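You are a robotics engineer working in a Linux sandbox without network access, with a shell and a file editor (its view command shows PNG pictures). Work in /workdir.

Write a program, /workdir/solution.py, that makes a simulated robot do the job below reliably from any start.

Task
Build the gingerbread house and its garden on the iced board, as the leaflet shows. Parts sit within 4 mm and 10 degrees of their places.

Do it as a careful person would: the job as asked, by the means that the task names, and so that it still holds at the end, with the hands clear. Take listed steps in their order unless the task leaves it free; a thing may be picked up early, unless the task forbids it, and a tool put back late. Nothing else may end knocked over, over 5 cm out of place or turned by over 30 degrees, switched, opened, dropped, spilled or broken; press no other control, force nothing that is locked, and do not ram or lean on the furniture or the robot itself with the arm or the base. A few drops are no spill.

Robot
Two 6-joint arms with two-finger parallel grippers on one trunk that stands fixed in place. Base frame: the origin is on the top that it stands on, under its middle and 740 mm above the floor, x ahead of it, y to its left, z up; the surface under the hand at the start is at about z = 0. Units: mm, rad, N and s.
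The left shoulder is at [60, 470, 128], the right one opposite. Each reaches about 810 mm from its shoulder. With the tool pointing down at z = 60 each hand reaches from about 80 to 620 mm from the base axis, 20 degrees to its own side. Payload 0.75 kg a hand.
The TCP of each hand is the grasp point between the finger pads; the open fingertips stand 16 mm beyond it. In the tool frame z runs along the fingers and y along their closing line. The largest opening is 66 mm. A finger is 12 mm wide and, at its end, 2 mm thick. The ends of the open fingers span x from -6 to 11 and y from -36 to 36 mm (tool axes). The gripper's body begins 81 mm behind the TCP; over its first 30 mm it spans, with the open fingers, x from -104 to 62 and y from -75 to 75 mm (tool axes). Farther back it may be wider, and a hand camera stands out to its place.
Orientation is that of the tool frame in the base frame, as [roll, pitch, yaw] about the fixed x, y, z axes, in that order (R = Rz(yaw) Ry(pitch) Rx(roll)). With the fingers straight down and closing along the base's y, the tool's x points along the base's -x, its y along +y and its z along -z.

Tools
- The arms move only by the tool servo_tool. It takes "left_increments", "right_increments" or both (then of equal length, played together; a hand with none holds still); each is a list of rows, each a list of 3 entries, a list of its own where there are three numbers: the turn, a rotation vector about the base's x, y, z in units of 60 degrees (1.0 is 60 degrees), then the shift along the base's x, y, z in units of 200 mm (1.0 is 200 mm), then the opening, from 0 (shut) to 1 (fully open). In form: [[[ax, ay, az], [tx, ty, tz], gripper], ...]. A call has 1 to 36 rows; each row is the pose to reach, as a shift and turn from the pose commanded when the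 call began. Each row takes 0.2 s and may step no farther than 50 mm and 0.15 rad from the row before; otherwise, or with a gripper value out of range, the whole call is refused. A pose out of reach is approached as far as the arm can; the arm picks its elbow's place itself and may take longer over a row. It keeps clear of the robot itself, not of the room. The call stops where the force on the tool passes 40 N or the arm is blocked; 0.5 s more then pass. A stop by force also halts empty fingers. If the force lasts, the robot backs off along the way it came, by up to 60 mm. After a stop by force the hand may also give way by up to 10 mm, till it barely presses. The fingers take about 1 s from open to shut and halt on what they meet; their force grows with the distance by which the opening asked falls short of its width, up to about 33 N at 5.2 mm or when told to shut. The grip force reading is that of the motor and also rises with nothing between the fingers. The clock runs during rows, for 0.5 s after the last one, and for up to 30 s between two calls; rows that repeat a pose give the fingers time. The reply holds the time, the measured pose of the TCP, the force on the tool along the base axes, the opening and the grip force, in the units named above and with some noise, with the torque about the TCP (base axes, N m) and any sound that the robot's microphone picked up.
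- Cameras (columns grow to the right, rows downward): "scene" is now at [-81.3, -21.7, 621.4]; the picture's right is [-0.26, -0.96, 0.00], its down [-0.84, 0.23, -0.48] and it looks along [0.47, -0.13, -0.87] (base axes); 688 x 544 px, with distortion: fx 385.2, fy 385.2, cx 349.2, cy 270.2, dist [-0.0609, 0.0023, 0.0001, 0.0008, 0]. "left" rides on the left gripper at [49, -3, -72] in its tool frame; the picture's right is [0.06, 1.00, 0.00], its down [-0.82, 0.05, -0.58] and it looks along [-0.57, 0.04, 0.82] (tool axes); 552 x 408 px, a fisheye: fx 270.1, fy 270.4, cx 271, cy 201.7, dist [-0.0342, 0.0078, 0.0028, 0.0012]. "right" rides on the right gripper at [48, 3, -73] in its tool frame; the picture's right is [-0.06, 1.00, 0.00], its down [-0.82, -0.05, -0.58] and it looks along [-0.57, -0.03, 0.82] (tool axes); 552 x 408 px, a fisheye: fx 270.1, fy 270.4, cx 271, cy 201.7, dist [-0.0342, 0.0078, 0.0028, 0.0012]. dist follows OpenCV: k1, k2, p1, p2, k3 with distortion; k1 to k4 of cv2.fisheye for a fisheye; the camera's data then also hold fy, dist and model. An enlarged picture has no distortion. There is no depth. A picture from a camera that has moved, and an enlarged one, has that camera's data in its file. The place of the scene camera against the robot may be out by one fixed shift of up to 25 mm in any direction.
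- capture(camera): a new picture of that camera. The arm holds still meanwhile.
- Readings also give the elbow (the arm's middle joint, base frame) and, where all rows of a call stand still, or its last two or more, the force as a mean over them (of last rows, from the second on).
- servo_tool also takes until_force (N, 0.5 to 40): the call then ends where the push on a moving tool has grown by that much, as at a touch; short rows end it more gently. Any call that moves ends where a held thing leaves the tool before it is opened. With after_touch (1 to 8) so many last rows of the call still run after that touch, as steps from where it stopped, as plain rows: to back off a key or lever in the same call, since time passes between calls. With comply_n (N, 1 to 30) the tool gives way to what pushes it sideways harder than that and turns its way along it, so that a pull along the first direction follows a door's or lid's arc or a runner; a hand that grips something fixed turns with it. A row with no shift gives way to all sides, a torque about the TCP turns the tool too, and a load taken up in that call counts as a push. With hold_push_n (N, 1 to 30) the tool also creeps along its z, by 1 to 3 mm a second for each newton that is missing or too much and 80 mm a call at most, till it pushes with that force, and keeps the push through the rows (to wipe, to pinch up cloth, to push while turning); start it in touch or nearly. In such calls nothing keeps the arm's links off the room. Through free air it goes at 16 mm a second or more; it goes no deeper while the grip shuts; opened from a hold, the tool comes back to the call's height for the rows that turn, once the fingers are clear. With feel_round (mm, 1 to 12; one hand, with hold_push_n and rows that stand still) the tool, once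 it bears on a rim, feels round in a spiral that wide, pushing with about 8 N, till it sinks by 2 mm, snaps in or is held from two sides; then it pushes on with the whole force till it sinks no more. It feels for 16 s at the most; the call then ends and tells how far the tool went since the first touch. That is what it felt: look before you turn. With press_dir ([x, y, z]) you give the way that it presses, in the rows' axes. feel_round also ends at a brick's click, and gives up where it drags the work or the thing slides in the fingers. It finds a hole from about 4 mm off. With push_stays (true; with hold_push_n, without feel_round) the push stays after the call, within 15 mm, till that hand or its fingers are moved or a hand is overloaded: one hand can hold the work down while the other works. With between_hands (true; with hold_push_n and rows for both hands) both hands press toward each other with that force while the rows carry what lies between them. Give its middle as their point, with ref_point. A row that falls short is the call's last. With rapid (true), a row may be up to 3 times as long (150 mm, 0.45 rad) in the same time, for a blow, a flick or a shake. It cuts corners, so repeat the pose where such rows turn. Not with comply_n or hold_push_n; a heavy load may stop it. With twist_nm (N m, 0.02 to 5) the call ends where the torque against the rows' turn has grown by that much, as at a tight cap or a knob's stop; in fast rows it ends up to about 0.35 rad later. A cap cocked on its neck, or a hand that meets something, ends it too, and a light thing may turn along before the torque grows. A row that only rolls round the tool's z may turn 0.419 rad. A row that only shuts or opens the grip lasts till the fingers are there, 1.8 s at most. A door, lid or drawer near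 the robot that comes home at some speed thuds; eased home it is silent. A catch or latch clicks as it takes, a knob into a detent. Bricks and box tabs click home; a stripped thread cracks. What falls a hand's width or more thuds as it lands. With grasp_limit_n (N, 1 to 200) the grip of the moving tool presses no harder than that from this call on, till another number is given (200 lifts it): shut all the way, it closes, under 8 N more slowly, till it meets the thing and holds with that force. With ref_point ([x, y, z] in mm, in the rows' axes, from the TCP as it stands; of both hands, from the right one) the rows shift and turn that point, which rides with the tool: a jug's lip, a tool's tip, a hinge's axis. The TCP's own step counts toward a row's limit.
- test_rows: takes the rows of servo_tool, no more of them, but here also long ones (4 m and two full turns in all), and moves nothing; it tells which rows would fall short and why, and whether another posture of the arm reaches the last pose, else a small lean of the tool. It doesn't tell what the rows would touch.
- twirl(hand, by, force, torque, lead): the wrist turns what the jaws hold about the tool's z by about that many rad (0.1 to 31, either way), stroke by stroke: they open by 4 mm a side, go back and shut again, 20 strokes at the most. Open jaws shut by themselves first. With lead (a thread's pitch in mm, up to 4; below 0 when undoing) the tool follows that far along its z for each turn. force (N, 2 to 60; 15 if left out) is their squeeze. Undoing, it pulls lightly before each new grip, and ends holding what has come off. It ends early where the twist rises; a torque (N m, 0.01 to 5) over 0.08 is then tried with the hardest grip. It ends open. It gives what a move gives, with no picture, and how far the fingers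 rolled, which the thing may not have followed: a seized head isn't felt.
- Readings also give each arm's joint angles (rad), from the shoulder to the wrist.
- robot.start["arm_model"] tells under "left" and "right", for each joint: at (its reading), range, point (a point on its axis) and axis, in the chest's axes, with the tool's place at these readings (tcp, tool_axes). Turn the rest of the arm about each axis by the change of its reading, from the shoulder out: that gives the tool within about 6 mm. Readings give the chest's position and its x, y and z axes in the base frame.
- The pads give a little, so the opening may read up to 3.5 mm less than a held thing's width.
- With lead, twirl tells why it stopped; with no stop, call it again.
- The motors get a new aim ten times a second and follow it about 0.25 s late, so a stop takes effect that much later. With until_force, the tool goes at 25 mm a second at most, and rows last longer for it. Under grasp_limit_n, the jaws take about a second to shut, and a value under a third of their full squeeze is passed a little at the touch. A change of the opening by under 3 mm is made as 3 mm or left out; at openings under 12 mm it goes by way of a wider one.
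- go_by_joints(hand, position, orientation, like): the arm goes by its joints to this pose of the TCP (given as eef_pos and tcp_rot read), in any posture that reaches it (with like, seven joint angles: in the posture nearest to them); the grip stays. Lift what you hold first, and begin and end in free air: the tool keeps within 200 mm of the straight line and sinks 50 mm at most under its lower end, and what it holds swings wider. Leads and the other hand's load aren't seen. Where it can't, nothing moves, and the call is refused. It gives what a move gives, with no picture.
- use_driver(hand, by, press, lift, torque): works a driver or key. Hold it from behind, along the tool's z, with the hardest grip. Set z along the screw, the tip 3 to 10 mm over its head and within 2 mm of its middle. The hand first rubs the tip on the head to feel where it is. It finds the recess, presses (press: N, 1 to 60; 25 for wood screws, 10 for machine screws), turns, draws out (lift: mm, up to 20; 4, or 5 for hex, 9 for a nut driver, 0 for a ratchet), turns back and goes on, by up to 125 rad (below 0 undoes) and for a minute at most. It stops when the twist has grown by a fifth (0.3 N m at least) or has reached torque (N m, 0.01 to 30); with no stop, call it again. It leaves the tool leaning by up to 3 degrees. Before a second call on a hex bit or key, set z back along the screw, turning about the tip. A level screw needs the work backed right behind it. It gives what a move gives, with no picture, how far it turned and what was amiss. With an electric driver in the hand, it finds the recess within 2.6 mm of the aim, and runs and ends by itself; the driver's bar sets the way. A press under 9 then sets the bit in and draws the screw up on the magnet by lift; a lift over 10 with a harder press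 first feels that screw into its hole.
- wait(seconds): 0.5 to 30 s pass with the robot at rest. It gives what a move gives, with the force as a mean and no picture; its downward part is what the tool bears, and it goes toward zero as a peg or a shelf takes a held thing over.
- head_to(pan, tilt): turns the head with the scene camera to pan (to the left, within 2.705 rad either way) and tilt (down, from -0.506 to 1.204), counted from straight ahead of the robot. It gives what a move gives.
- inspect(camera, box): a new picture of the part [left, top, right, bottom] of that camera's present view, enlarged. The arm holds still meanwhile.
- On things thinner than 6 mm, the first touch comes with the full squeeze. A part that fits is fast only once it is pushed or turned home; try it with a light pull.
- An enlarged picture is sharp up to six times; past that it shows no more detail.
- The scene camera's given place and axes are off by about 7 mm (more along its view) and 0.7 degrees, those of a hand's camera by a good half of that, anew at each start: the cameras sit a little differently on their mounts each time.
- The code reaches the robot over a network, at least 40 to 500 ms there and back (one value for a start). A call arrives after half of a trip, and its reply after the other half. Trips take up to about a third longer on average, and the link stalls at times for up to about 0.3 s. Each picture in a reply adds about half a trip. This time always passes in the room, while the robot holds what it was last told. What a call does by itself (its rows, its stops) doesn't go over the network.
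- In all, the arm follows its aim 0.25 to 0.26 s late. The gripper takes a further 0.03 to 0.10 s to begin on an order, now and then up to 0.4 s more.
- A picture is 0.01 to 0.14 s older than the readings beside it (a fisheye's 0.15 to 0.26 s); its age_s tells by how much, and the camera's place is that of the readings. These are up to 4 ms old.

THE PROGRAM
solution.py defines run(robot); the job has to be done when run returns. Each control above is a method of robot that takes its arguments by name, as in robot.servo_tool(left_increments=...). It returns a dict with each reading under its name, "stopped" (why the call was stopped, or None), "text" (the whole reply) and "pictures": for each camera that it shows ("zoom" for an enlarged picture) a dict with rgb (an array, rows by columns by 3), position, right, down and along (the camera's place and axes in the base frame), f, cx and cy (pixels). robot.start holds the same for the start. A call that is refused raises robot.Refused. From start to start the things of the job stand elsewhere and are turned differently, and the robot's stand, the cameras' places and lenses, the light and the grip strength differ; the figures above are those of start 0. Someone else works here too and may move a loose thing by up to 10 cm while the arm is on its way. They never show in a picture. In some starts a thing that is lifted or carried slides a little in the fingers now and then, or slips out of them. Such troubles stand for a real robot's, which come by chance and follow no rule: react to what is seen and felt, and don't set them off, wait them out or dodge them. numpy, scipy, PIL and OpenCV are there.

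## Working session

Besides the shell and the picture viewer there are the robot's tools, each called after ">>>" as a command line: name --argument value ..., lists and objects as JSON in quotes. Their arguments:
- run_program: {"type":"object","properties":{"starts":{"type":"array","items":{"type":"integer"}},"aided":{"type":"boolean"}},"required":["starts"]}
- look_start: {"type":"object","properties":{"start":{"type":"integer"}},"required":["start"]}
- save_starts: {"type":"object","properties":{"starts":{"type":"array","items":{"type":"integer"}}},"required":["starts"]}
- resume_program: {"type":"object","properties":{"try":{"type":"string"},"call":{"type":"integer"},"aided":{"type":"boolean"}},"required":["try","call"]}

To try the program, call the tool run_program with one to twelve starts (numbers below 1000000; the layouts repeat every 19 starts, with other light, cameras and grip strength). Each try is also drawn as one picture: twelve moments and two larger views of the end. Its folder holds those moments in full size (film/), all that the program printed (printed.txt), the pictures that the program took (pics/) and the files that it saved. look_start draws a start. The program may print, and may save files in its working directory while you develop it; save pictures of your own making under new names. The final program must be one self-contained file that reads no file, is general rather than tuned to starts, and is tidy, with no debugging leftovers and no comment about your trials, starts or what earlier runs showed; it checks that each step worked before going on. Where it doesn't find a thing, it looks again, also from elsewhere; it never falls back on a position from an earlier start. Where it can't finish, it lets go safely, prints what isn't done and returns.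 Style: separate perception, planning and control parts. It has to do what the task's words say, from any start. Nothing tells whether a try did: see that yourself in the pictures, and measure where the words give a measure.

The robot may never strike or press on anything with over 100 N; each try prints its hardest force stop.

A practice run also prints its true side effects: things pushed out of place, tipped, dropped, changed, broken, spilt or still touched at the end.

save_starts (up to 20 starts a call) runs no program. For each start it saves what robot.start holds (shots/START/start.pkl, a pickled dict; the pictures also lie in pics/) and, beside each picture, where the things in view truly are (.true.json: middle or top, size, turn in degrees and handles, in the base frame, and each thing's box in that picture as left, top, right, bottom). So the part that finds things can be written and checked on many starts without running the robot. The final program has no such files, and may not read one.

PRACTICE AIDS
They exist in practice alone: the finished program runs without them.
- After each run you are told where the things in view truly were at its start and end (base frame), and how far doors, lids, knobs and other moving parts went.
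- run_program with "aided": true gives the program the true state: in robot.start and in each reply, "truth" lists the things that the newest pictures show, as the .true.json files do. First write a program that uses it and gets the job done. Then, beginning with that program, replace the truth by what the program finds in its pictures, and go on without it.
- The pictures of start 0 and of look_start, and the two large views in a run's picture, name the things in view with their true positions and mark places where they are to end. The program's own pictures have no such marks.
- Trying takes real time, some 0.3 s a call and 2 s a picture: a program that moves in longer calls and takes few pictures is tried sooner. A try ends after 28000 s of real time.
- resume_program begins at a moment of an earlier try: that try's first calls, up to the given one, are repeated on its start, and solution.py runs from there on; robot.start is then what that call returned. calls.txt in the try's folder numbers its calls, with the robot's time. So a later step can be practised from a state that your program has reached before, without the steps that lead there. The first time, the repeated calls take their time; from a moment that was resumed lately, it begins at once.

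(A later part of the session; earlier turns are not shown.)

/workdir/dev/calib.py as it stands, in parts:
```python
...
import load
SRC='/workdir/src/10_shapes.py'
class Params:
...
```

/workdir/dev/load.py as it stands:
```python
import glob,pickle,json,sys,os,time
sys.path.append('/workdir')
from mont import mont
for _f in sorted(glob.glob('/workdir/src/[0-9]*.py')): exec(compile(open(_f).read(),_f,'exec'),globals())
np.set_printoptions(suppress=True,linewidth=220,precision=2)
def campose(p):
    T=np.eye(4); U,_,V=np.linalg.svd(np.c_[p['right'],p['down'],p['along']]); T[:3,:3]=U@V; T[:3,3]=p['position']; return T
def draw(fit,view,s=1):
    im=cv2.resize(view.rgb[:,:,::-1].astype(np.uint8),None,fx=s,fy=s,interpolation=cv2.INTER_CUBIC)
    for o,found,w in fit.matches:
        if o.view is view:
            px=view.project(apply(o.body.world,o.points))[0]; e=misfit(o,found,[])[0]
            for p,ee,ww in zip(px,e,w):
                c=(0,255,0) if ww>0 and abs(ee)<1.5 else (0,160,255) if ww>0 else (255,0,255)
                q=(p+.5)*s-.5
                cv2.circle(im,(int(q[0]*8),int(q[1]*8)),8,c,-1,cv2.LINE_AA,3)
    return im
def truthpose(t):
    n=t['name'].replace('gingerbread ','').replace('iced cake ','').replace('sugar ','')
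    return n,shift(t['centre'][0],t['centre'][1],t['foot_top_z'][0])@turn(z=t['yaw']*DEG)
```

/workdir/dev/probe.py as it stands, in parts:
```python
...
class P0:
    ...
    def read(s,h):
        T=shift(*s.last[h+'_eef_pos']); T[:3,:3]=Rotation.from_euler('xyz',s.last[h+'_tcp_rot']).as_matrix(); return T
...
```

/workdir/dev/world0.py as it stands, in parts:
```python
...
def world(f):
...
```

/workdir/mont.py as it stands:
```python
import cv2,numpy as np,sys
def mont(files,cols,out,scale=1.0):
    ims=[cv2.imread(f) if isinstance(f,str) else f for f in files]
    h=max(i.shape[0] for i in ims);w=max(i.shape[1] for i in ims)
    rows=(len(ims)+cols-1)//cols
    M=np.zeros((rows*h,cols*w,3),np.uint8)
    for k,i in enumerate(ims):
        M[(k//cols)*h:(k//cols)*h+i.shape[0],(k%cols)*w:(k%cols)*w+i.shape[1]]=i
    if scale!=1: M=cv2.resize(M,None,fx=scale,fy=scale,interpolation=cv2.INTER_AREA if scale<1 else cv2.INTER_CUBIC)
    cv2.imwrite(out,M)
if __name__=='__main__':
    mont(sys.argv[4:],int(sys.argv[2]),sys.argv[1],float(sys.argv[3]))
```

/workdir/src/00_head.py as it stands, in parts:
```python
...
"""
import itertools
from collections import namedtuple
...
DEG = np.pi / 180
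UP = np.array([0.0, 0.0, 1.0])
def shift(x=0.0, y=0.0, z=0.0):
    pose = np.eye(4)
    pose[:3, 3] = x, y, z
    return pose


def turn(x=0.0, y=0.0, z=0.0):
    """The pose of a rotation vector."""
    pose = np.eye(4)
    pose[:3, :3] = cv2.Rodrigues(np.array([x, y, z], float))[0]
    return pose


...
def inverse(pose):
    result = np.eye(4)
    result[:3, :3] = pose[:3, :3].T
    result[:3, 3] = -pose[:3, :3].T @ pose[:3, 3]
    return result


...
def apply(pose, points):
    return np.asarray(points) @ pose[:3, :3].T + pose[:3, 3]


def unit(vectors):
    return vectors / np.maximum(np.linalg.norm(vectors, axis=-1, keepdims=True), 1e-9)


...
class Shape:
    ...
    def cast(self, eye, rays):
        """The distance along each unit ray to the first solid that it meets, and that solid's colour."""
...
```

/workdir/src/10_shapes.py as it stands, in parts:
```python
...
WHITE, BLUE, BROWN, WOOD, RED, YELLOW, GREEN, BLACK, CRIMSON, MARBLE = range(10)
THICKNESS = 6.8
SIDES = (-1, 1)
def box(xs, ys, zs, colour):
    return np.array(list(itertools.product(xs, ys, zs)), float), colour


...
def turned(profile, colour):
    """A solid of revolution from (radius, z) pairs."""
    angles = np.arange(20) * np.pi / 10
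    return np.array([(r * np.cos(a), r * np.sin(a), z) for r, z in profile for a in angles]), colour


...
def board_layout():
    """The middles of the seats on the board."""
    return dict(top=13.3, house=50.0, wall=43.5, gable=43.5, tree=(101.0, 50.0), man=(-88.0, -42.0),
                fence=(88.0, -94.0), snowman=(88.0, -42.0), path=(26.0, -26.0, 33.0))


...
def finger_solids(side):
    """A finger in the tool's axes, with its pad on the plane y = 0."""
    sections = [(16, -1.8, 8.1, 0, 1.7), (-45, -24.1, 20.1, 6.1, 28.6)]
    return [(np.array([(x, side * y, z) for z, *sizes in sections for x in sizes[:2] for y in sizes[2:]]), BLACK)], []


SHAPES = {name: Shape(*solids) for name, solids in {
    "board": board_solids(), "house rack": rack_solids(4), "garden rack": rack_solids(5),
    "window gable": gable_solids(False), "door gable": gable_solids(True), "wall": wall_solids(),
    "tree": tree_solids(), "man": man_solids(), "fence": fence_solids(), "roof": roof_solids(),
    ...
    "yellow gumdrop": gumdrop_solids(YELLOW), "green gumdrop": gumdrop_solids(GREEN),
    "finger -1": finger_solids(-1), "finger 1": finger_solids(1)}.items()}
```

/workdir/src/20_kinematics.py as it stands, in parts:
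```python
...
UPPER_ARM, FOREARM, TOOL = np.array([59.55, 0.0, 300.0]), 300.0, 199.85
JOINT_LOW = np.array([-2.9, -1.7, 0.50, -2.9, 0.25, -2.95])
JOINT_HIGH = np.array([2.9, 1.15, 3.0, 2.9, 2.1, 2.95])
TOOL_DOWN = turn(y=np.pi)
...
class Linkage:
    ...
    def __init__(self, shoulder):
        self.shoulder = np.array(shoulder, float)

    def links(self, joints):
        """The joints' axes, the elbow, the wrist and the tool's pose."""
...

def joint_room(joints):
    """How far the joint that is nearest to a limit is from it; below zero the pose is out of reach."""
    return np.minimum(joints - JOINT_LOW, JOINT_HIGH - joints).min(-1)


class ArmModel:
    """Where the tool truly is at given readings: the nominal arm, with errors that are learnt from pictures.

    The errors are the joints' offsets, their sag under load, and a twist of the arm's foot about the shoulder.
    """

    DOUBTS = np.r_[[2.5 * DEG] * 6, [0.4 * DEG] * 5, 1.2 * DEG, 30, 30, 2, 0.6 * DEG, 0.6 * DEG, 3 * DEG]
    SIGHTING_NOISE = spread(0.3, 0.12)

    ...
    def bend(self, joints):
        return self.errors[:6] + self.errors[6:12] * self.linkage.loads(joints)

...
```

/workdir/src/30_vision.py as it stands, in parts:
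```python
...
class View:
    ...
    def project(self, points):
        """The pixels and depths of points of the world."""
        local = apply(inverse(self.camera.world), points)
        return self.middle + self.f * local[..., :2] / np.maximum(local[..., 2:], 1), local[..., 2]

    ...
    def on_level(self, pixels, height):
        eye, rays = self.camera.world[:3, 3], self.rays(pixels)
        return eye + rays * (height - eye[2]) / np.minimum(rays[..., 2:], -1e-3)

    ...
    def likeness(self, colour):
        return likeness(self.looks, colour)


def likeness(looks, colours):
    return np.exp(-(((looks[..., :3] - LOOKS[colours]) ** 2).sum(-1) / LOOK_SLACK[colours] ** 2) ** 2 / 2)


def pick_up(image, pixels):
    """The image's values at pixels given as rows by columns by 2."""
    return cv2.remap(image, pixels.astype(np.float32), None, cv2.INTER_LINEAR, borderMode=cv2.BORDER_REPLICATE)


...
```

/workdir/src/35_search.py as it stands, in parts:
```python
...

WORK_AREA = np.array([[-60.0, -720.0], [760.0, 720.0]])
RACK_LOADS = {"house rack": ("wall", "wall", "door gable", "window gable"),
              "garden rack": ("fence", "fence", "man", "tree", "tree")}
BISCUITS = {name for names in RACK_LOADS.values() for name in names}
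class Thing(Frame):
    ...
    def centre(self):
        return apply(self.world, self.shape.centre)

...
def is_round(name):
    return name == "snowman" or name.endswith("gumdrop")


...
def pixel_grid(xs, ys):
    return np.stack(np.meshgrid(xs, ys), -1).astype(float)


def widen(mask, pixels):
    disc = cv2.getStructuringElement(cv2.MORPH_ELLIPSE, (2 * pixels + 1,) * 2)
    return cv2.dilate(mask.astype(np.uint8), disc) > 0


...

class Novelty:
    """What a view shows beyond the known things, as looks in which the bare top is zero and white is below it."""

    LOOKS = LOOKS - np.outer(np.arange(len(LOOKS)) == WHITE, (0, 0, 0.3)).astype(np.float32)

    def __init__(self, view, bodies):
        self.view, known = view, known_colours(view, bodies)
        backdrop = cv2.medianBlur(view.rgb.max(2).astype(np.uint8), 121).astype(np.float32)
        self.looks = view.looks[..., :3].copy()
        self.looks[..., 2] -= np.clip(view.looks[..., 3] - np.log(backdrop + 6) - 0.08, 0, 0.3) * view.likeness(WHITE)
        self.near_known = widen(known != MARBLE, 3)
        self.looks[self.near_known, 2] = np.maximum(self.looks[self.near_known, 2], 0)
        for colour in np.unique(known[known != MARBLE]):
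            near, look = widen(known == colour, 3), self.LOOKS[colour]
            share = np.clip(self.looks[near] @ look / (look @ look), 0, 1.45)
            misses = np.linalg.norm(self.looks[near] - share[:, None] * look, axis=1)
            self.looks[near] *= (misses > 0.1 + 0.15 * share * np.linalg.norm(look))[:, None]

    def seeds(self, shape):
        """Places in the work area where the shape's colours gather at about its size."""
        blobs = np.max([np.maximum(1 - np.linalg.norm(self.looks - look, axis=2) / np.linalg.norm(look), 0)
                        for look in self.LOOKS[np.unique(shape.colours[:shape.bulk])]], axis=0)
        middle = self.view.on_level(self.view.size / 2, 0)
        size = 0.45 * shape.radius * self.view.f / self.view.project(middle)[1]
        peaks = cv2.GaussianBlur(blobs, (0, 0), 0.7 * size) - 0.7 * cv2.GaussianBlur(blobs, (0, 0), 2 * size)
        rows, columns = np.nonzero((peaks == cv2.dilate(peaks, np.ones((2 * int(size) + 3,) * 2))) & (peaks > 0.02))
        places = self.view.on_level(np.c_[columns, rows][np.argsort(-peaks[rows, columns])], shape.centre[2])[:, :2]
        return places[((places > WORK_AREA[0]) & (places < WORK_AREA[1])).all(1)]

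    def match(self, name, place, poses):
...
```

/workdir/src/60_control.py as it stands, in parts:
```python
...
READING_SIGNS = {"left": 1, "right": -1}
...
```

View /workdir/v/a.png

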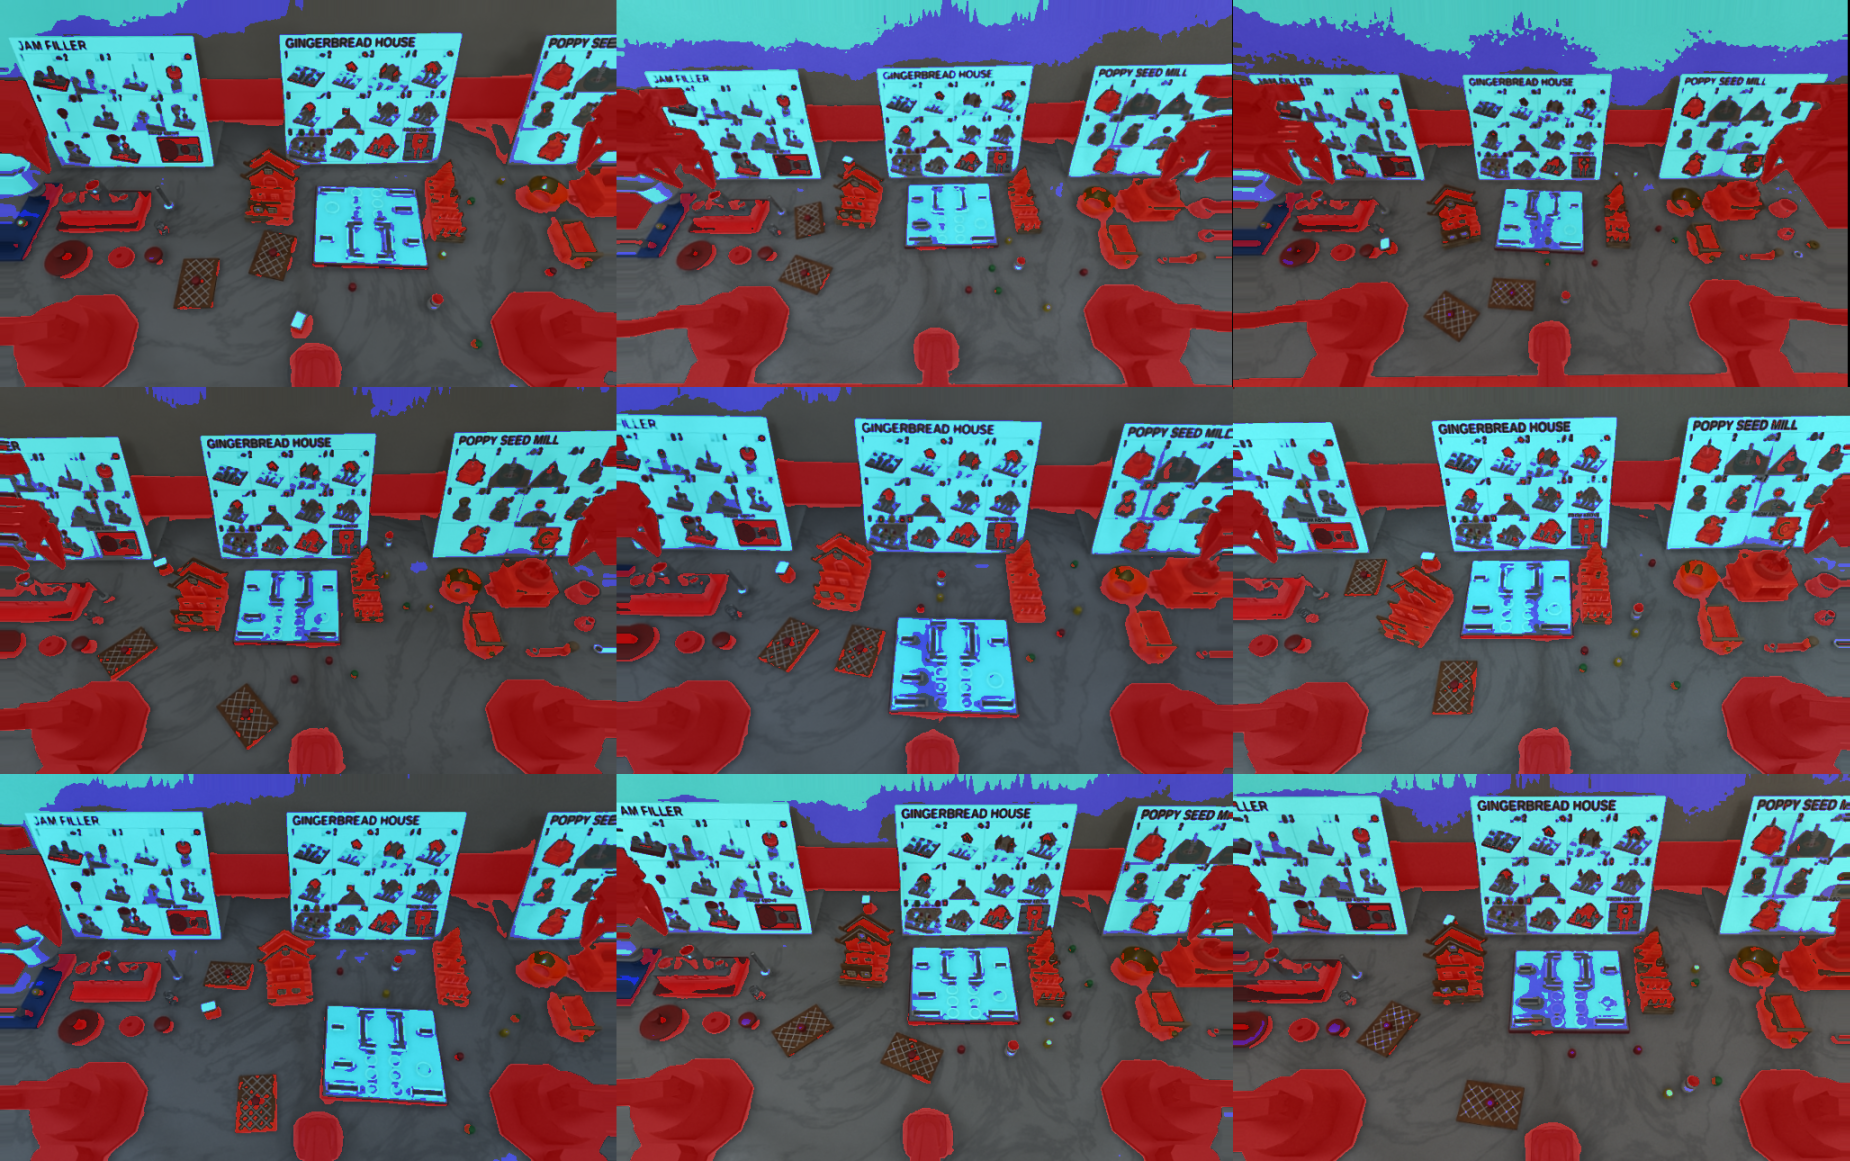

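```bash
cd /workdir; python3 - <<'E'
p='src/35_search.py'; s=open(p).read()
s=s.replace("WORK_AREA = np.array([[-60.0, -720.0], [760.0, 720.0]])","WORK_AREA = np.array([[-40.0, -690.0], [740.0, 690.0]])")
s=s.replace('''class Novelty:
''','''def in_work_area(places, margin=0):
    return ((places[..., :2] > WORK_AREA[0] + margin) & (places[..., :2] < WORK_AREA[1] - margin)).all(-1)


def lightness(view):
    """How much brighter each pixel is than the bare top would be there, as a logarithm."""
    grid, light = pixel_grid(*(np.arange(size) for size in view.size)), view.looks[..., 3]
    across, down = np.moveaxis(grid / view.size - 0.5, -1, 0)
    terms = np.stack([np.ones_like(down), across, down, across ** 2, across * down, down ** 2], -1)
    pale = view.likeness(MARBLE) > 0.9
    top = pale & in_work_area(view.on_level(grid, 0), 60)
    top = top if top.mean() > 0.1 else pale | (pale.mean() < 0.1)
    level = np.median(light[top])
    for slack in (0.4, 0.25, 0.15):
        sure = top & (np.abs(light - level) < slack)
        known = terms[sure][::7]
        level = terms @ np.linalg.solve(known.T @ known + np.diag([1e-3] + [5] * 5), known.T @ light[sure][::7])
    return (light - level).astype(np.float32)


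class Novelty:
''')
s=s.replace('''        backdrop = cv2.medianBlur(view.rgb.max(2).astype(np.uint8), 121).astype(np.float32)
        self.looks = view.looks[..., :3].copy()
        self.looks[..., 2] -= np.clip(view.looks[..., 3] - np.log(backdrop + 6) - 0.08, 0, 0.3) * view.likeness(WHITE)
        self.near_known = widen(known != MARBLE, 3)
        self.looks[self.near_known, 2] = np.maximum(self.looks[self.near_known, 2], 0)
''','''        self.near_known, light = widen(known != MARBLE, 3), lightness(view)
        self.looks = view.looks[..., :3].copy()
        self.looks[..., 2] -= np.clip(1.3 * light - 0.08, 0, 0.3) * view.likeness(WHITE) * ~self.near_known
        busy = cv2.morphologyEx(light, cv2.MORPH_GRADIENT, np.ones((5, 5))) > 0.3
        odd = ~widen(~busy, 1) | (np.linalg.norm(self.looks, axis=2) > 0.17)
        self.cluttered = ~widen(~widen(odd & ~self.near_known, 3), 3)
''')
s=s.replace("        return places[((places > WORK_AREA[0]) & (places < WORK_AREA[1])).all(1)]\n","""        angles = np.arange(16) * np.pi / 8
        rings = places[:, None] + (shape.radius + 22) * np.c_[np.cos(angles), np.sin(angles)]
        pixels = self.view.project(np.dstack([rings, np.zeros(rings.shape[:2])]))[0]
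        crowding = pick_up(self.cluttered.astype(np.float32), pixels).mean(1) if len(places) else 0
        return places[in_work_area(places) & (crowding < 0.6)]
""")
s+='''
    def clutter(self, places):
        """For places on the top, the greatest height that something unknown standing there could have."""
        heights, rising = np.zeros(len(places), np.float32), np.arange(len(places))
        for height in np.arange(0, 400, 5):
            pixels = self.view.project(np.c_[places[rising], np.full(len(rising), height)])[0]
            columns, rows = np.clip(pixels.round(), 0, self.view.size - 1).astype(int).T
            rising = rising[self.cluttered[rows, columns]]
            heights[rising] = height + 5
        return heights
'''
open(p,'w').write(s)

p='src/10_shapes.py'; s=open(p).read()
s=s.replace('''

SHAPES = {''','''

def hand_boxes():
    """The gripper behind its fingers, in the tool's axes: rail, wrist, and the two cameras."""
    return [((-30, 30), (-75, 75), (-105, -81)), ((-36, 36), (-38, 38), (-235, -105)),
            ((-104, -30), (-22, 22), (-135, -81)), ((30, 62), (-20, 20), (-100, -66))]


def hand_solids():
    knuckles = (-30, 30), (-42, 42), (-81, -45)
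    return [box(*sizes, BLACK) for sizes in [knuckles, *hand_boxes()]], []


def pedestal_solids():
    return [turned([(108, 0), (108, 25)], BLACK), turned([(68, 0), (68, 175)], BLACK)], []


SHAPES = {''').replace('''"finger 1": finger_solids(1)}''','''"finger 1": finger_solids(1), "hand": hand_solids(),
    "pedestal": pedestal_solids(), "mast": ([turned([(45, 0), (45, 600)], BLACK)], [])}''')
open(p,'w').write(s)

p='src/20_kinematics.py'; s=open(p).read()
s=s.replace("JOINT_LOW = np.array([-2.9, -1.7, 0.50, -2.9, 0.25, -2.95])\nJOINT_HIGH = np.array([2.9, 1.15, 3.0, 2.9, 2.1, 2.95])","JOINT_LOW = np.array([-1.33, -1.7, 0.50, -2.9, 0.25, -2.95])\nJOINT_HIGH = np.array([1.13, 1.15, 3.0, 2.9, 2.1, 2.95])")
s=s.replace("""        self.shoulder = np.array(shoulder, float)

    def links""","""        self.shoulder, self.low, self.high = np.array(shoulder, float), JOINT_LOW.copy(), JOINT_HIGH.copy()
        if self.shoulder[1] < 0:
            self.low[0], self.high[0] = -JOINT_HIGH[0], -JOINT_LOW[0]

    def room(self, joints):
        \"\"\"How far the joint that is nearest to a limit is from it; below zero the pose is out of reach.\"\"\"
        return np.minimum(joints - self.low, self.high - joints).min(-1)

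    def links""")
a=s.index("def joint_room"); b=s.index("class ArmModel")
s=s[:a]+s[b:]
open(p,'w').write(s)
E
cat > src/40_planning.py <<'E'


# ======================================================================================================================
# Planning: where the parts belong, how they can be held, and how the arms get there
# ======================================================================================================================

Seat = namedtuple("Seat", "label name pose aside")
Grasps = namedtuple("Grasps", "poses widths costs")
Plan = namedtuple("Plan", "cost arm grasp goal kind taker taking")

PAD = np.array([3.0, 0.0, 13.0])
FINGER_GAP = 4.5
STAND_OFF = 35.0


def leaflet_seats():
    """The parts' places on the board in the leaflet's order. aside leads clear of a taller neighbour on the way in."""
    layout = board_layout()
    top, house = layout["top"], layout["house"]
    sides = {"left": -1, "right": 1}
    slope, eave, ridge = 40.1 * DEG, (64.6, 0, 49.6), 98.3

    def seat(label, name, x, y, pose=np.eye(4), aside=0.0):
        return Seat(f"{label} {name}".strip(), name, shift(x, y, top) @ pose, np.array([0, aside, 0]))

    def pair(name, x, y, pose=np.eye(4), aside=0.0):
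        return [seat(label, name, side * x, y, turn(z=(1 - side) * np.pi / 2) @ pose, aside)
                for label, side in sides.items()]

    x, y, pitch = layout["path"]
    return [seat("", "window gable", 0, house + layout["gable"]),
            *pair("wall", layout["wall"], house, turn(z=np.pi / 2), -5),
            seat("", "door gable", 0, house - layout["gable"], aside=-5),
            *pair("roof", 0, house, shift(*eave) @ turn(y=slope) @ shift(x=-41)),
            seat("", "chimney", 0, house, shift(z=ridge)),
            *pair("tree", *layout["tree"]),
            seat("", "snowman", *layout["snowman"]), seat("", "man", *layout["man"]),
            *(place for row, colour in enumerate(("red", "yellow", "green"))
              for place in pair(f"{colour} gumdrop", x, y - row * pitch)),
            *pair("fence", *layout["fence"])]


def symmetries(name):
    count = 24 if is_round(name) else 2
    return np.array([turn(z=2 * np.pi * index / count) for index in range(count)])


def way_out(pose):
    """The direction in which the fingers come to a part in this pose and leave it."""
    return pose[:3, 2] if pose[2, 2] > 0.7 else UP


def gripper_cloud():
    """Points on the gripper, the side to which each moves as it opens, and the clearance that each needs."""
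    sections = np.array([(16, -1.8, 8.1, 0, 1.7), (-45, -24.1, 20.1, 6.1, 28.6), (-81, -30, 30, 6.1, 30)])
    points = []
    for z in (16, 12, 7, 1, -6, -14, -23, -33, -45, -57, -69):
        left, right, inner, outer = (np.interp(-z, -sections[:, 0], sizes) for sizes in sections[:, 1:].T)
        corners = [(left, inner), (right, inner), (left, outer), ((left + right) / 2, outer), (right, outer)]
        points += [(x, side * y, z, side) for x, y in corners for side in SIDES]
    for sizes in hand_boxes():
        steps = [np.linspace(low, high, int((high - low) / spacing) + 2) for (low, high), spacing in zip(sizes, (22, 22, 60))]
        points += [(*point, 0) for point in itertools.product(*steps)
                   if point[2] == sizes[2][1] or (point[0] in sizes[0] and point[1] in sizes[1])]
    points = np.array(points, np.float32)
    return points[:, :3], points[:, 3:] * np.float32([0, 0.5, 0]), np.minimum(2 + 0.05 * (16 - points[:, 2]), 10)


CLOUD, CLOUD_SIDES, CLOUD_NEEDS = gripper_cloud()


def gripper_points(tools, openings):
    tools = tools.astype(np.float32)
    points = CLOUD + CLOUD_SIDES * np.float32(openings)[..., None, None]
    return points @ np.swapaxes(tools[..., :3, :3], -1, -2) + tools[..., None, :3, 3]


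def pinch_spots(name):
    """Where a part can be pinched: a frame whose y is the closing line, the width there, and a cost."""
    faces = {"wall": [(0, 42), (22, 42)], "tree": [(0, 57), (0, 40)], "man": [(0, 53), (0, 37)],
             "fence": [(0, 17.5), (8, 23), (24, 23)], "door gable": [(0, 82), (18, 68), (38, 52)],
             "window gable": [(0, 82), (18, 68), (38, 52)]}
    if name in faces:
        return [(shift(x, 0, z), THICKNESS, 0.015 * abs(x) + 0.1 * rank)
                for rank, spot in enumerate(faces[name]) for x, z in {spot, (-spot[0], spot[1])}]
    if name == "chimney":
        return [(shift(z=30), 23.8, 0), (shift(z=30) @ turn(z=np.pi / 2), 33.6, 0.1)]
    height, width = {"roof": (13, 18), "snowman": (15, 25)}.get(name, (10, 17.8))
    return [(shift(z=height) @ turn(z=yaw), width, 0) for yaw in np.arange(12) * np.pi / 12]


@functools.cache
def grasps_of(name):
    """The tool's poses in a part's axes at which the open gripper is clear of the part."""
    shape, found = SHAPES[name], []
    step = 15 if is_round(name) or name == "roof" else 10
    for (spot, width, cost), tilt, flip in itertools.product(pinch_spots(name), np.arange(-120, 121, step), (0, np.pi)):
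        pose = spot @ turn(y=tilt * DEG) @ TOOL_DOWN @ turn(z=flip) @ shift(*-PAD)
        if (shape.clearance(gripper_points(pose, width + 2 * FINGER_GAP)) > 0.5 * CLOUD_NEEDS).all():
            found.append((pose, width, cost))
    return Grasps(*map(np.array, zip(*found)))


def some(grasps, chosen):
    return Grasps(*(values[chosen] for values in grasps))


class Heights:
    """The height of what stands at each cell of the work area, and the greatest heights within growing radii."""

    CELL, RADII, FAR = 1.5, np.array([1, 2, 3, 4, 6, 8, 11, 14]), 21.0
    SIZE = (np.ptp(WORK_AREA, axis=0) / CELL).astype(int)
    PLACES = WORK_AREA[0] + CELL * (np.moveaxis(np.indices(SIZE), 0, -1) + 0.5)

    def __init__(self, clutter, bodies):
        top = clutter.copy()
        for body in bodies:
            low, high = self.cells(body.points.min(0)), self.cells(body.points.max(0)) + 1
            window = slice(low[0], high[0]), slice(low[1], high[1])
            eye = np.r_[body.centre[:2], 1e5]
            rays = unit(np.c_[self.PLACES[window].reshape(-1, 2) - eye[:2], np.full(top[window].size, -eye[2])])
            depths = body.shape.cast(apply(inverse(body.world), eye), rays @ body.world[:3, :3])[0]
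            top[window] = np.maximum(top[window], (eye[2] + depths * rays[:, 2]).reshape(top[window].shape))
        discs = (cv2.getStructuringElement(cv2.MORPH_ELLIPSE, (2 * radius + 1,) * 2) for radius in self.RADII)
        self.levels = np.stack([cv2.dilate(top, disc) for disc in discs], -1)
        self.gaps = np.float32([-np.inf, *self.CELL * self.RADII[:-1]])

    def cells(self, points):
        return np.clip((points[..., :2] - WORK_AREA[0]) / self.CELL, 0, self.SIZE - 1).astype(int)

    def clearance(self, points):
        cells = self.cells(points)
        above = points[..., 2:] - self.levels[cells[..., 0], cells[..., 1]]
        return np.minimum(np.maximum(above, self.gaps).min(-1), self.FAR)


class Planner:
    """Chooses grasps, goals and paths among the things of one height map. A cost of inf means that it can't be done."""

    DETOUR = 2.0

    def __init__(self, heights, arms):
        self.heights, self.arms = heights, arms

    def leeway(self, arm, joints, openings):
        """The clearance of gripper and forearm as a multiple of what they need, up to 2."""
        _, elbow, wrist, tool = arm.model.linkage.links(joints + arm.model.bend(joints))
        forearm = apply(arm.model.foot, np.linspace(wrist, elbow, 12, axis=-2)[..., :9, :]) - 32 * UP
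        hand = self.heights.clearance(gripper_points(arm.model.foot @ tool, openings)) / CLOUD_NEEDS
        return np.minimum(np.minimum(hand.min(-1), self.heights.clearance(forearm).min(-1) / 10), 2)

    def costs(self, arm, poses, grasps):
        """For each pose of a part and each grasp, the cost of holding it there and of coming and going."""
        tools = poses[:, None] @ grasps.poses
        lifts = np.array([shift(*STAND_OFF * way_out(pose)) for pose in poses])
        joints, lifted = arm.model.joints(tools), arm.model.joints(lifts[:, None] @ tools)
        room = np.minimum(arm.model.linkage.room(joints), arm.model.linkage.room(lifted))
        tilts = np.arccos(np.clip(-tools[..., 2, 2], -1, 1))
        costs = np.full(room.shape, np.inf)
        reached = np.argwhere((room > 0.02) & (tilts < 80 * DEG) & (np.abs(joints - lifted).max(-1) < 0.6))
        for first in range(0, len(reached), 1000):
            chosen = tuple(reached[first:first + 1000].T)
            leeway = self.leeway(arm, joints[chosen], grasps.widths[chosen[1]] + 2 * FINGER_GAP)
            costs[chosen] = np.where(leeway > 0.7, (2 - leeway) ** 2, np.inf)
        return costs + 0.5 * tilts ** 2 + np.maximum(1 - room / 0.15, 0) ** 2 + arm.aversion(joints)

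    def holds(self, part):
        """For each arm, the grasps with the cost of taking the part by them where it lies."""
        grasps = grasps_of(part.name)
        return {arm: grasps._replace(costs=grasps.costs + self.costs(arm, part.world[None], grasps)[0])
                for arm in self.arms}

    def plan(self, name, holds, goal):
        """The cheapest way to the goal: straight there, or by way of the top or the other hand."""
        goals, best = goal @ symmetries(name), Plan(np.inf, *[None] * 6)
        holds = {arm: some(grasps, np.isfinite(grasps.costs)) for arm, grasps in holds.items()
                 if np.isfinite(grasps.costs).any()}
        for arm, grasps in holds.items():
            totals = grasps.costs + self.costs(arm, goals, grasps)
            pose, grasp = np.unravel_index(totals.argmin(), totals.shape)
            if totals.min() < best.cost:
                best = Plan(totals.min(), arm, some(grasps, grasp), goals[pose], "seat", None, None)
        if best.cost < self.DETOUR + 0.5 or not holds:
            return best
        for taker in self.arms:
            takings = grasps_of(name)
            takings = takings._replace(costs=takings.costs + self.costs(taker, goals[:2], takings).min(0))
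            for arm, grasps in holds.items():
                if np.isfinite(takings.costs).any() and (arm is not taker or name not in BISCUITS):
                    best = min(best, self.detour(name, arm, grasps, taker, takings), key=lambda plan: plan.cost)
        return best

    def detour(self, name, arm, grasps, taker, takings):
        grasps, takings = (some(options, np.argsort(options.costs)[:min(np.isfinite(options.costs).sum(), 50)])
                           for options in (grasps, takings))
        in_air = name in BISCUITS
        poses = self.meeting_poses(name) if in_air else self.free_poses(name)
        if not len(poses):
            return Plan(np.inf, *[None] * 6)
        totals = ((grasps.costs + self.costs(arm, poses, grasps))[:, :, None]
                  + (takings.costs + self.costs(taker, poses, takings))[:, None] + self.DETOUR)
        if in_air:
            totals += crowding(grasps, takings)
        pose, grasp, taking = np.unravel_index(totals.argmin(), totals.shape)
        return Plan(totals.min(), arm, some(grasps, grasp), poses[pose], "hand" if in_air else "top",
                    taker, some(takings, taking))

    @staticmethod
    def meeting_poses(name):
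        return np.array([shift(x, y, 190) @ turn(z=yaw) @ turn(x=lean) @ shift(*-SHAPES[name].centre)
                         for x, y in ((300, 0), (370, 0)) for yaw in np.arange(12) * np.pi / 6
                         for lean in (0, -0.8, 0.8)])

    def free_poses(self, name):
        """Poses in which a part would stand well clear of other things, between the arms."""
        places = pixel_grid(np.arange(110, 520, 30), np.arange(-240, 241, 30)).reshape(-1, 2)
        disc = pixel_grid(*[np.linspace(-1, 1, 9)] * 2).reshape(-1, 2)
        disc = (SHAPES[name].radius - 3) * disc[np.linalg.norm(disc, axis=1) <= 1]
        cells = self.heights.cells(places[:, None] + disc)
        places = places[self.heights.levels[cells[..., 0], cells[..., 1], -2].max(1) < 1]
        places = places[np.argsort(np.linalg.norm((places - (240, 0)) * (0.6, 1), axis=1))[:24]]
        return np.array([shift(*place) @ turn(z=yaw) for place in places for yaw in np.arange(12) * np.pi / 6])


def crowding(grasps, takings):
    """For each pair of grasps on one part, the cost of the two grippers' nearness."""
    costs = np.zeros((len(grasps.poses), len(takings.poses)))
    points = gripper_points(takings.poses, takings.widths + 2 * FINGER_GAP)
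    for row, (pose, width) in enumerate(zip(grasps.poses, grasps.widths)):
        local = apply(inverse(pose), points).reshape(-1, 3)
        gaps = [SHAPES["hand"].clearance(local)] + [
            SHAPES[f"finger {side}"].clearance(local - (0, side * width / 2, 0)) for side in SIDES]
        leeway = (np.min(gaps, axis=0).reshape(points.shape[:2]) / (CLOUD_NEEDS + 3)).min(1)
        costs[row] = np.where(leeway > 1, np.maximum(2 - leeway, 0) ** 2, np.inf)
    return costs
E
sed -i 's/^import itertools/import functools\nimport itertools/' src/00_head.py
cat > dev/t6.py <<'E'
from load import *
class A:
    def __init__(s,h): s.h=h; s.model=ArmModel([60,470*READING_SIGNS[h],128])
    def aversion(s,q): return 0
S=pickle.load(open('keepout.pkl','rb'))
bodies=[Thing('mast',np.eye(4))]+[Thing('pedestal',shift(60,470*s)) for s in SIDES]
H=Heights(np.zeros(Heights.SIZE,np.float32)-500,bodies); arms={h:A(h) for h in READING_SIGNS}; P=Planner(H,list(arms.values()))
import collections
print(collections.Counter((d['tag'],str(d['kind'])) for d in S))
for tag in('mast','self'):
    R=[]
    for d in S:
        a=arms[d['h']]; q=np.array(d['q'])
        if d['tag']==tag and a.model.linkage.room(q)>0:
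            T=a.model.tool(q); pts=gripper_points(T,30.); 
            R.append((str(d['kind']),float(P.leeway(a,q,30.)),np.linalg.norm(pts[:,:2]-(0,0) if tag=='mast' else pts[:,:2]-a.model.linkage.shoulder[:2],axis=1).min(),q))
    for k in {r[0] for r in R}:
        X=sorted([r for r in R if r[0]==k],key=lambda r:-r[2] if k not in('ok','None','') else r[2])
        print(tag,k,len(X)); 
        for r in X[:12]: print('  %.1f %.0f'%r[1:3],r[3])
E
cd dev; python3 t6.py
```

```text
Counter({('hands', 'ok'): 273, ('mast', "the arm would meet the robot's body"): 231, ('self', "the arm would meet the robot's body"): 85, ('mast', 'ok'): 71, ('self', 'ok'): 61, ('hands', 'the arm would meet the other arm'): 22, ('mast', 'joint 6 at its end (1 is at the shoulder)'): 18, ('self', 'joint 6 at its end (1 is at the shoulder)'): 13, ('hands', 'joint 6 at its end (1 is at the shoulder)'): 5, ('self', 'joint 5 at its end (1 is at the shoulder)'): 1})
mast joint 6 at its end (1 is at the shoulder) 16
  2.0 170 [-1.03  0.45  1.5  -0.27  1.46  1.87]
  2.0 165 [-1.28  0.    2.28  0.46  0.63  1.44]
  2.0 165 [ 1.18 -0.11  2.11 -0.11  0.93 -1.75]
  2.0 146 [-1.13  0.75  0.92 -0.47  1.66  1.99]
  2.0 144 [-1.17  0.48  1.38 -0.01  1.28  1.9 ]
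  2.0 143 [ 1.15  0.15  1.75 -0.03  1.23 -1.69]
  2.0 136 [ 1.19  0.41  1.39 -0.07  1.46 -1.82]
  2.0 134 [-1.22  0.02  1.99  0.06  1.12  1.6 ]
  2.0 131 [-1.26  0.08  2.09  0.29  0.8   1.47]
  2.0 131 [-1.2   0.16  1.93  0.02  0.96  1.85]
  2.0 130 [-1.19  0.75  0.87 -0.22  1.72  1.88]
  2.0 120 [-1.32  0.41  1.47  0.65  1.41  1.29]
mast the arm would meet the robot's body 10
  2.0 132 [ 1.28 -0.04  2.07  0.04  1.03 -1.77]
  2.0 109 [-1.32 -0.02  2.09  0.1   0.79  1.59]
  2.0 101 [ 1.33  0.43  1.52 -0.42  1.51 -1.38]
  2.0 98 [-1.29  0.73  1.26  0.14  1.84  1.81]
  2.0 94 [-1.31  0.52  1.44  0.26  1.44  1.74]
  2.0 89 [-1.22  0.44  1.46 -0.36  1.06  1.93]
  1.4 49 [-1.27  0.27  2.   -0.98  1.03 -0.56]
  0.2 47 [-1.3   0.55  0.92 -0.45  1.77  1.66]
  -280.2 46 [-1.17  0.58  1.78 -1.17  1.21  0.41]
  -267.7 44 [-1.28  0.3   1.91 -0.87  1.06 -0.78]
mast ok 70
  -299.2 36 [-1.24  0.69  1.57 -1.    1.28 -0.71]
  -298.5 37 [-1.3   0.4   1.99 -1.05  0.88  1.95]
  0.8 48 [-1.19  0.56  1.88 -1.31  1.04 -0.47]
  0.4 48 [-1.28  0.59  1.76 -0.56  1.6   1.45]
  1.3 55 [-1.31  0.53  1.85 -1.54  0.55  2.34]
  1.8 58 [-1.33  0.69  1.52 -0.3   1.78  0.62]
  2.0 65 [-1.28  0.47  1.53 -0.2   1.48  1.51]
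  2.0 68 [-1.27  0.63  1.76 -0.7   1.59  0.52]
  2.0 69 [-1.29  0.56  1.68 -0.42  1.51 -0.65]
  2.0 69 [-1.33  0.49  1.71 -0.41  0.49  1.5 ]
  2.0 71 [-1.29  0.42  1.92 -1.9   0.41 -0.89]
  2.0 72 [-1.28  0.86  1.28 -0.27  2.02  0.88]
self joint 6 at its end (1 is at the shoulder) 13
  2.0 245 [ 0.88  0.13  2.02  0.01  1.25 -2.24]
  2.0 235 [ 0.82  0.25  1.88 -0.06  1.71 -2.56]
  2.0 228 [ 1.09  0.16  2.12 -0.31  1.15 -1.83]
  2.0 219 [ 0.95  0.02  1.77 -0.36  1.8  -2.45]
  2.0 217 [-0.64  0.14  2.04 -0.05  1.36  2.55]
  2.0 210 [ 0.93  0.01  2.21 -0.04  1.05 -2.28]
  2.0 168 [ 0.49 -0.02  2.34 -0.32  0.84 -2.58]
  2.0 154 [ 1.02 -0.25  2.34 -0.01  1.12 -1.87]
  2.0 137 [ 0.93 -0.36  2.45 -0.23  0.97 -2.22]
  2.0 115 [-0.83 -0.61  2.24 -0.03  1.08  2.1 ]
  2.0 110 [ 1.09 -0.56  2.25  0.21  1.45 -1.97]
  2.0 89 [ 0.64 -0.5   2.12 -0.12  1.92 -2.4 ]
self the arm would meet the robot's body 44
  2.0 194 [ 1.09 -0.05  2.17 -0.1   1.33 -2.18]
  2.0 133 [-0.06  0.11  2.39  0.69  1.25  2.29]
  2.0 126 [-0.07  0.21  2.35 -0.36  1.6  -2.76]
  2.0 123 [0.36 0.03 2.5  0.44 1.21 0.21]
  2.0 119 [-0.28  0.08  2.48  0.31  1.24 -1.3 ]
  2.0 119 [ 0.83 -0.12  2.44 -0.16  1.29 -1.67]
  2.0 118 [ 0.85 -0.08  2.49  0.07  1.17 -1.75]
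  2.0 117 [-0.89  0.11  2.34 -0.1   1.56  0.24]
  2.0 115 [-0.41 -0.21  2.5  -0.45  1.4  -0.11]
  2.0 109 [ 0.75 -0.13  2.51 -0.55  1.39 -0.17]
  2.0 108 [ 0.47 -0.26  2.39  0.03  1.41 -2.53]
  2.0 108 [-0.95 -0.35  2.52  0.03  1.22 -0.74]
self ok 53
  -3.3 11 [-0.72 -0.94  2.44 -0.22  1.8  -1.89]
  2.0 12 [ 0.59 -0.9   2.31 -0.34  2.    0.46]
  -1.0 13 [ 0.44 -0.9   2.41 -0.27  1.84 -0.7 ]
  2.0 36 [-0.86 -0.83  2.43  0.67  1.74  1.53]
  2.0 43 [-0.86 -0.75  2.16 -0.14  1.9   1.07]
  2.0 61 [-0.25 -0.49  2.38 -0.47  2.04  1.9 ]
  -3.0 64 [ 0.87 -0.17  2.95 -1.87  0.63  2.93]
  2.0 68 [-0.28 -0.72  2.17  0.08  1.81  0.69]
  2.0 70 [ 1.08 -0.67  2.49 -0.23  1.35 -0.86]
  0.2 70 [ 0.73 -0.36  2.57  0.26  1.12  2.52]
  2.0 79 [ 0.97 -0.73  2.47  0.4   1.   -2.3 ]
  1.5 82 [-0.98 -0.63  2.7   0.29  1.01 -0.77]
```

```bash
cd /workdir/dev; cat >> t6.py <<'E'
print('----')
rows=[]
for d in S:
    a=arms[d['h']]; q=np.array(d['q']); k=str(d['kind'])
    if d['tag']!='hands' and ('body' in k or k=='ok') and q[1:].tolist():
        _,e,w,T=a.model.linkage.links(q); m=np.array([1,READING_SIGNS[d['h']],1])
        rows.append((k=='ok',T[:3,3]*m,w*m,e*m,q[0]*m[1],a.model.linkage.room(q)>0))
im=np.full((900,1800,3),255,np.uint8)
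for j,idx in enumerate((1,2,3)):
  for ok,*P3,j1,inn in rows:
    p=P3[idx-1]; c=(0,160,0) if ok else (0,0,255) if inn else (255,160,200)
    cv2.circle(im,(int(j*600+200+p[0]),int(750-p[1])),3 if p[2]<(100,250,1000)[j] else 6,c,-1 if p[2]<(100,250,1000)[j] else 1)
  for p in((0,0),(60,470)): cv2.drawMarker(im,(j*600+200+p[0],750-p[1]),(0,0,0))
cv2.imwrite('../v/a.png',im)
E
python3 t6.py >/dev/null
```

```text
(no output)
```

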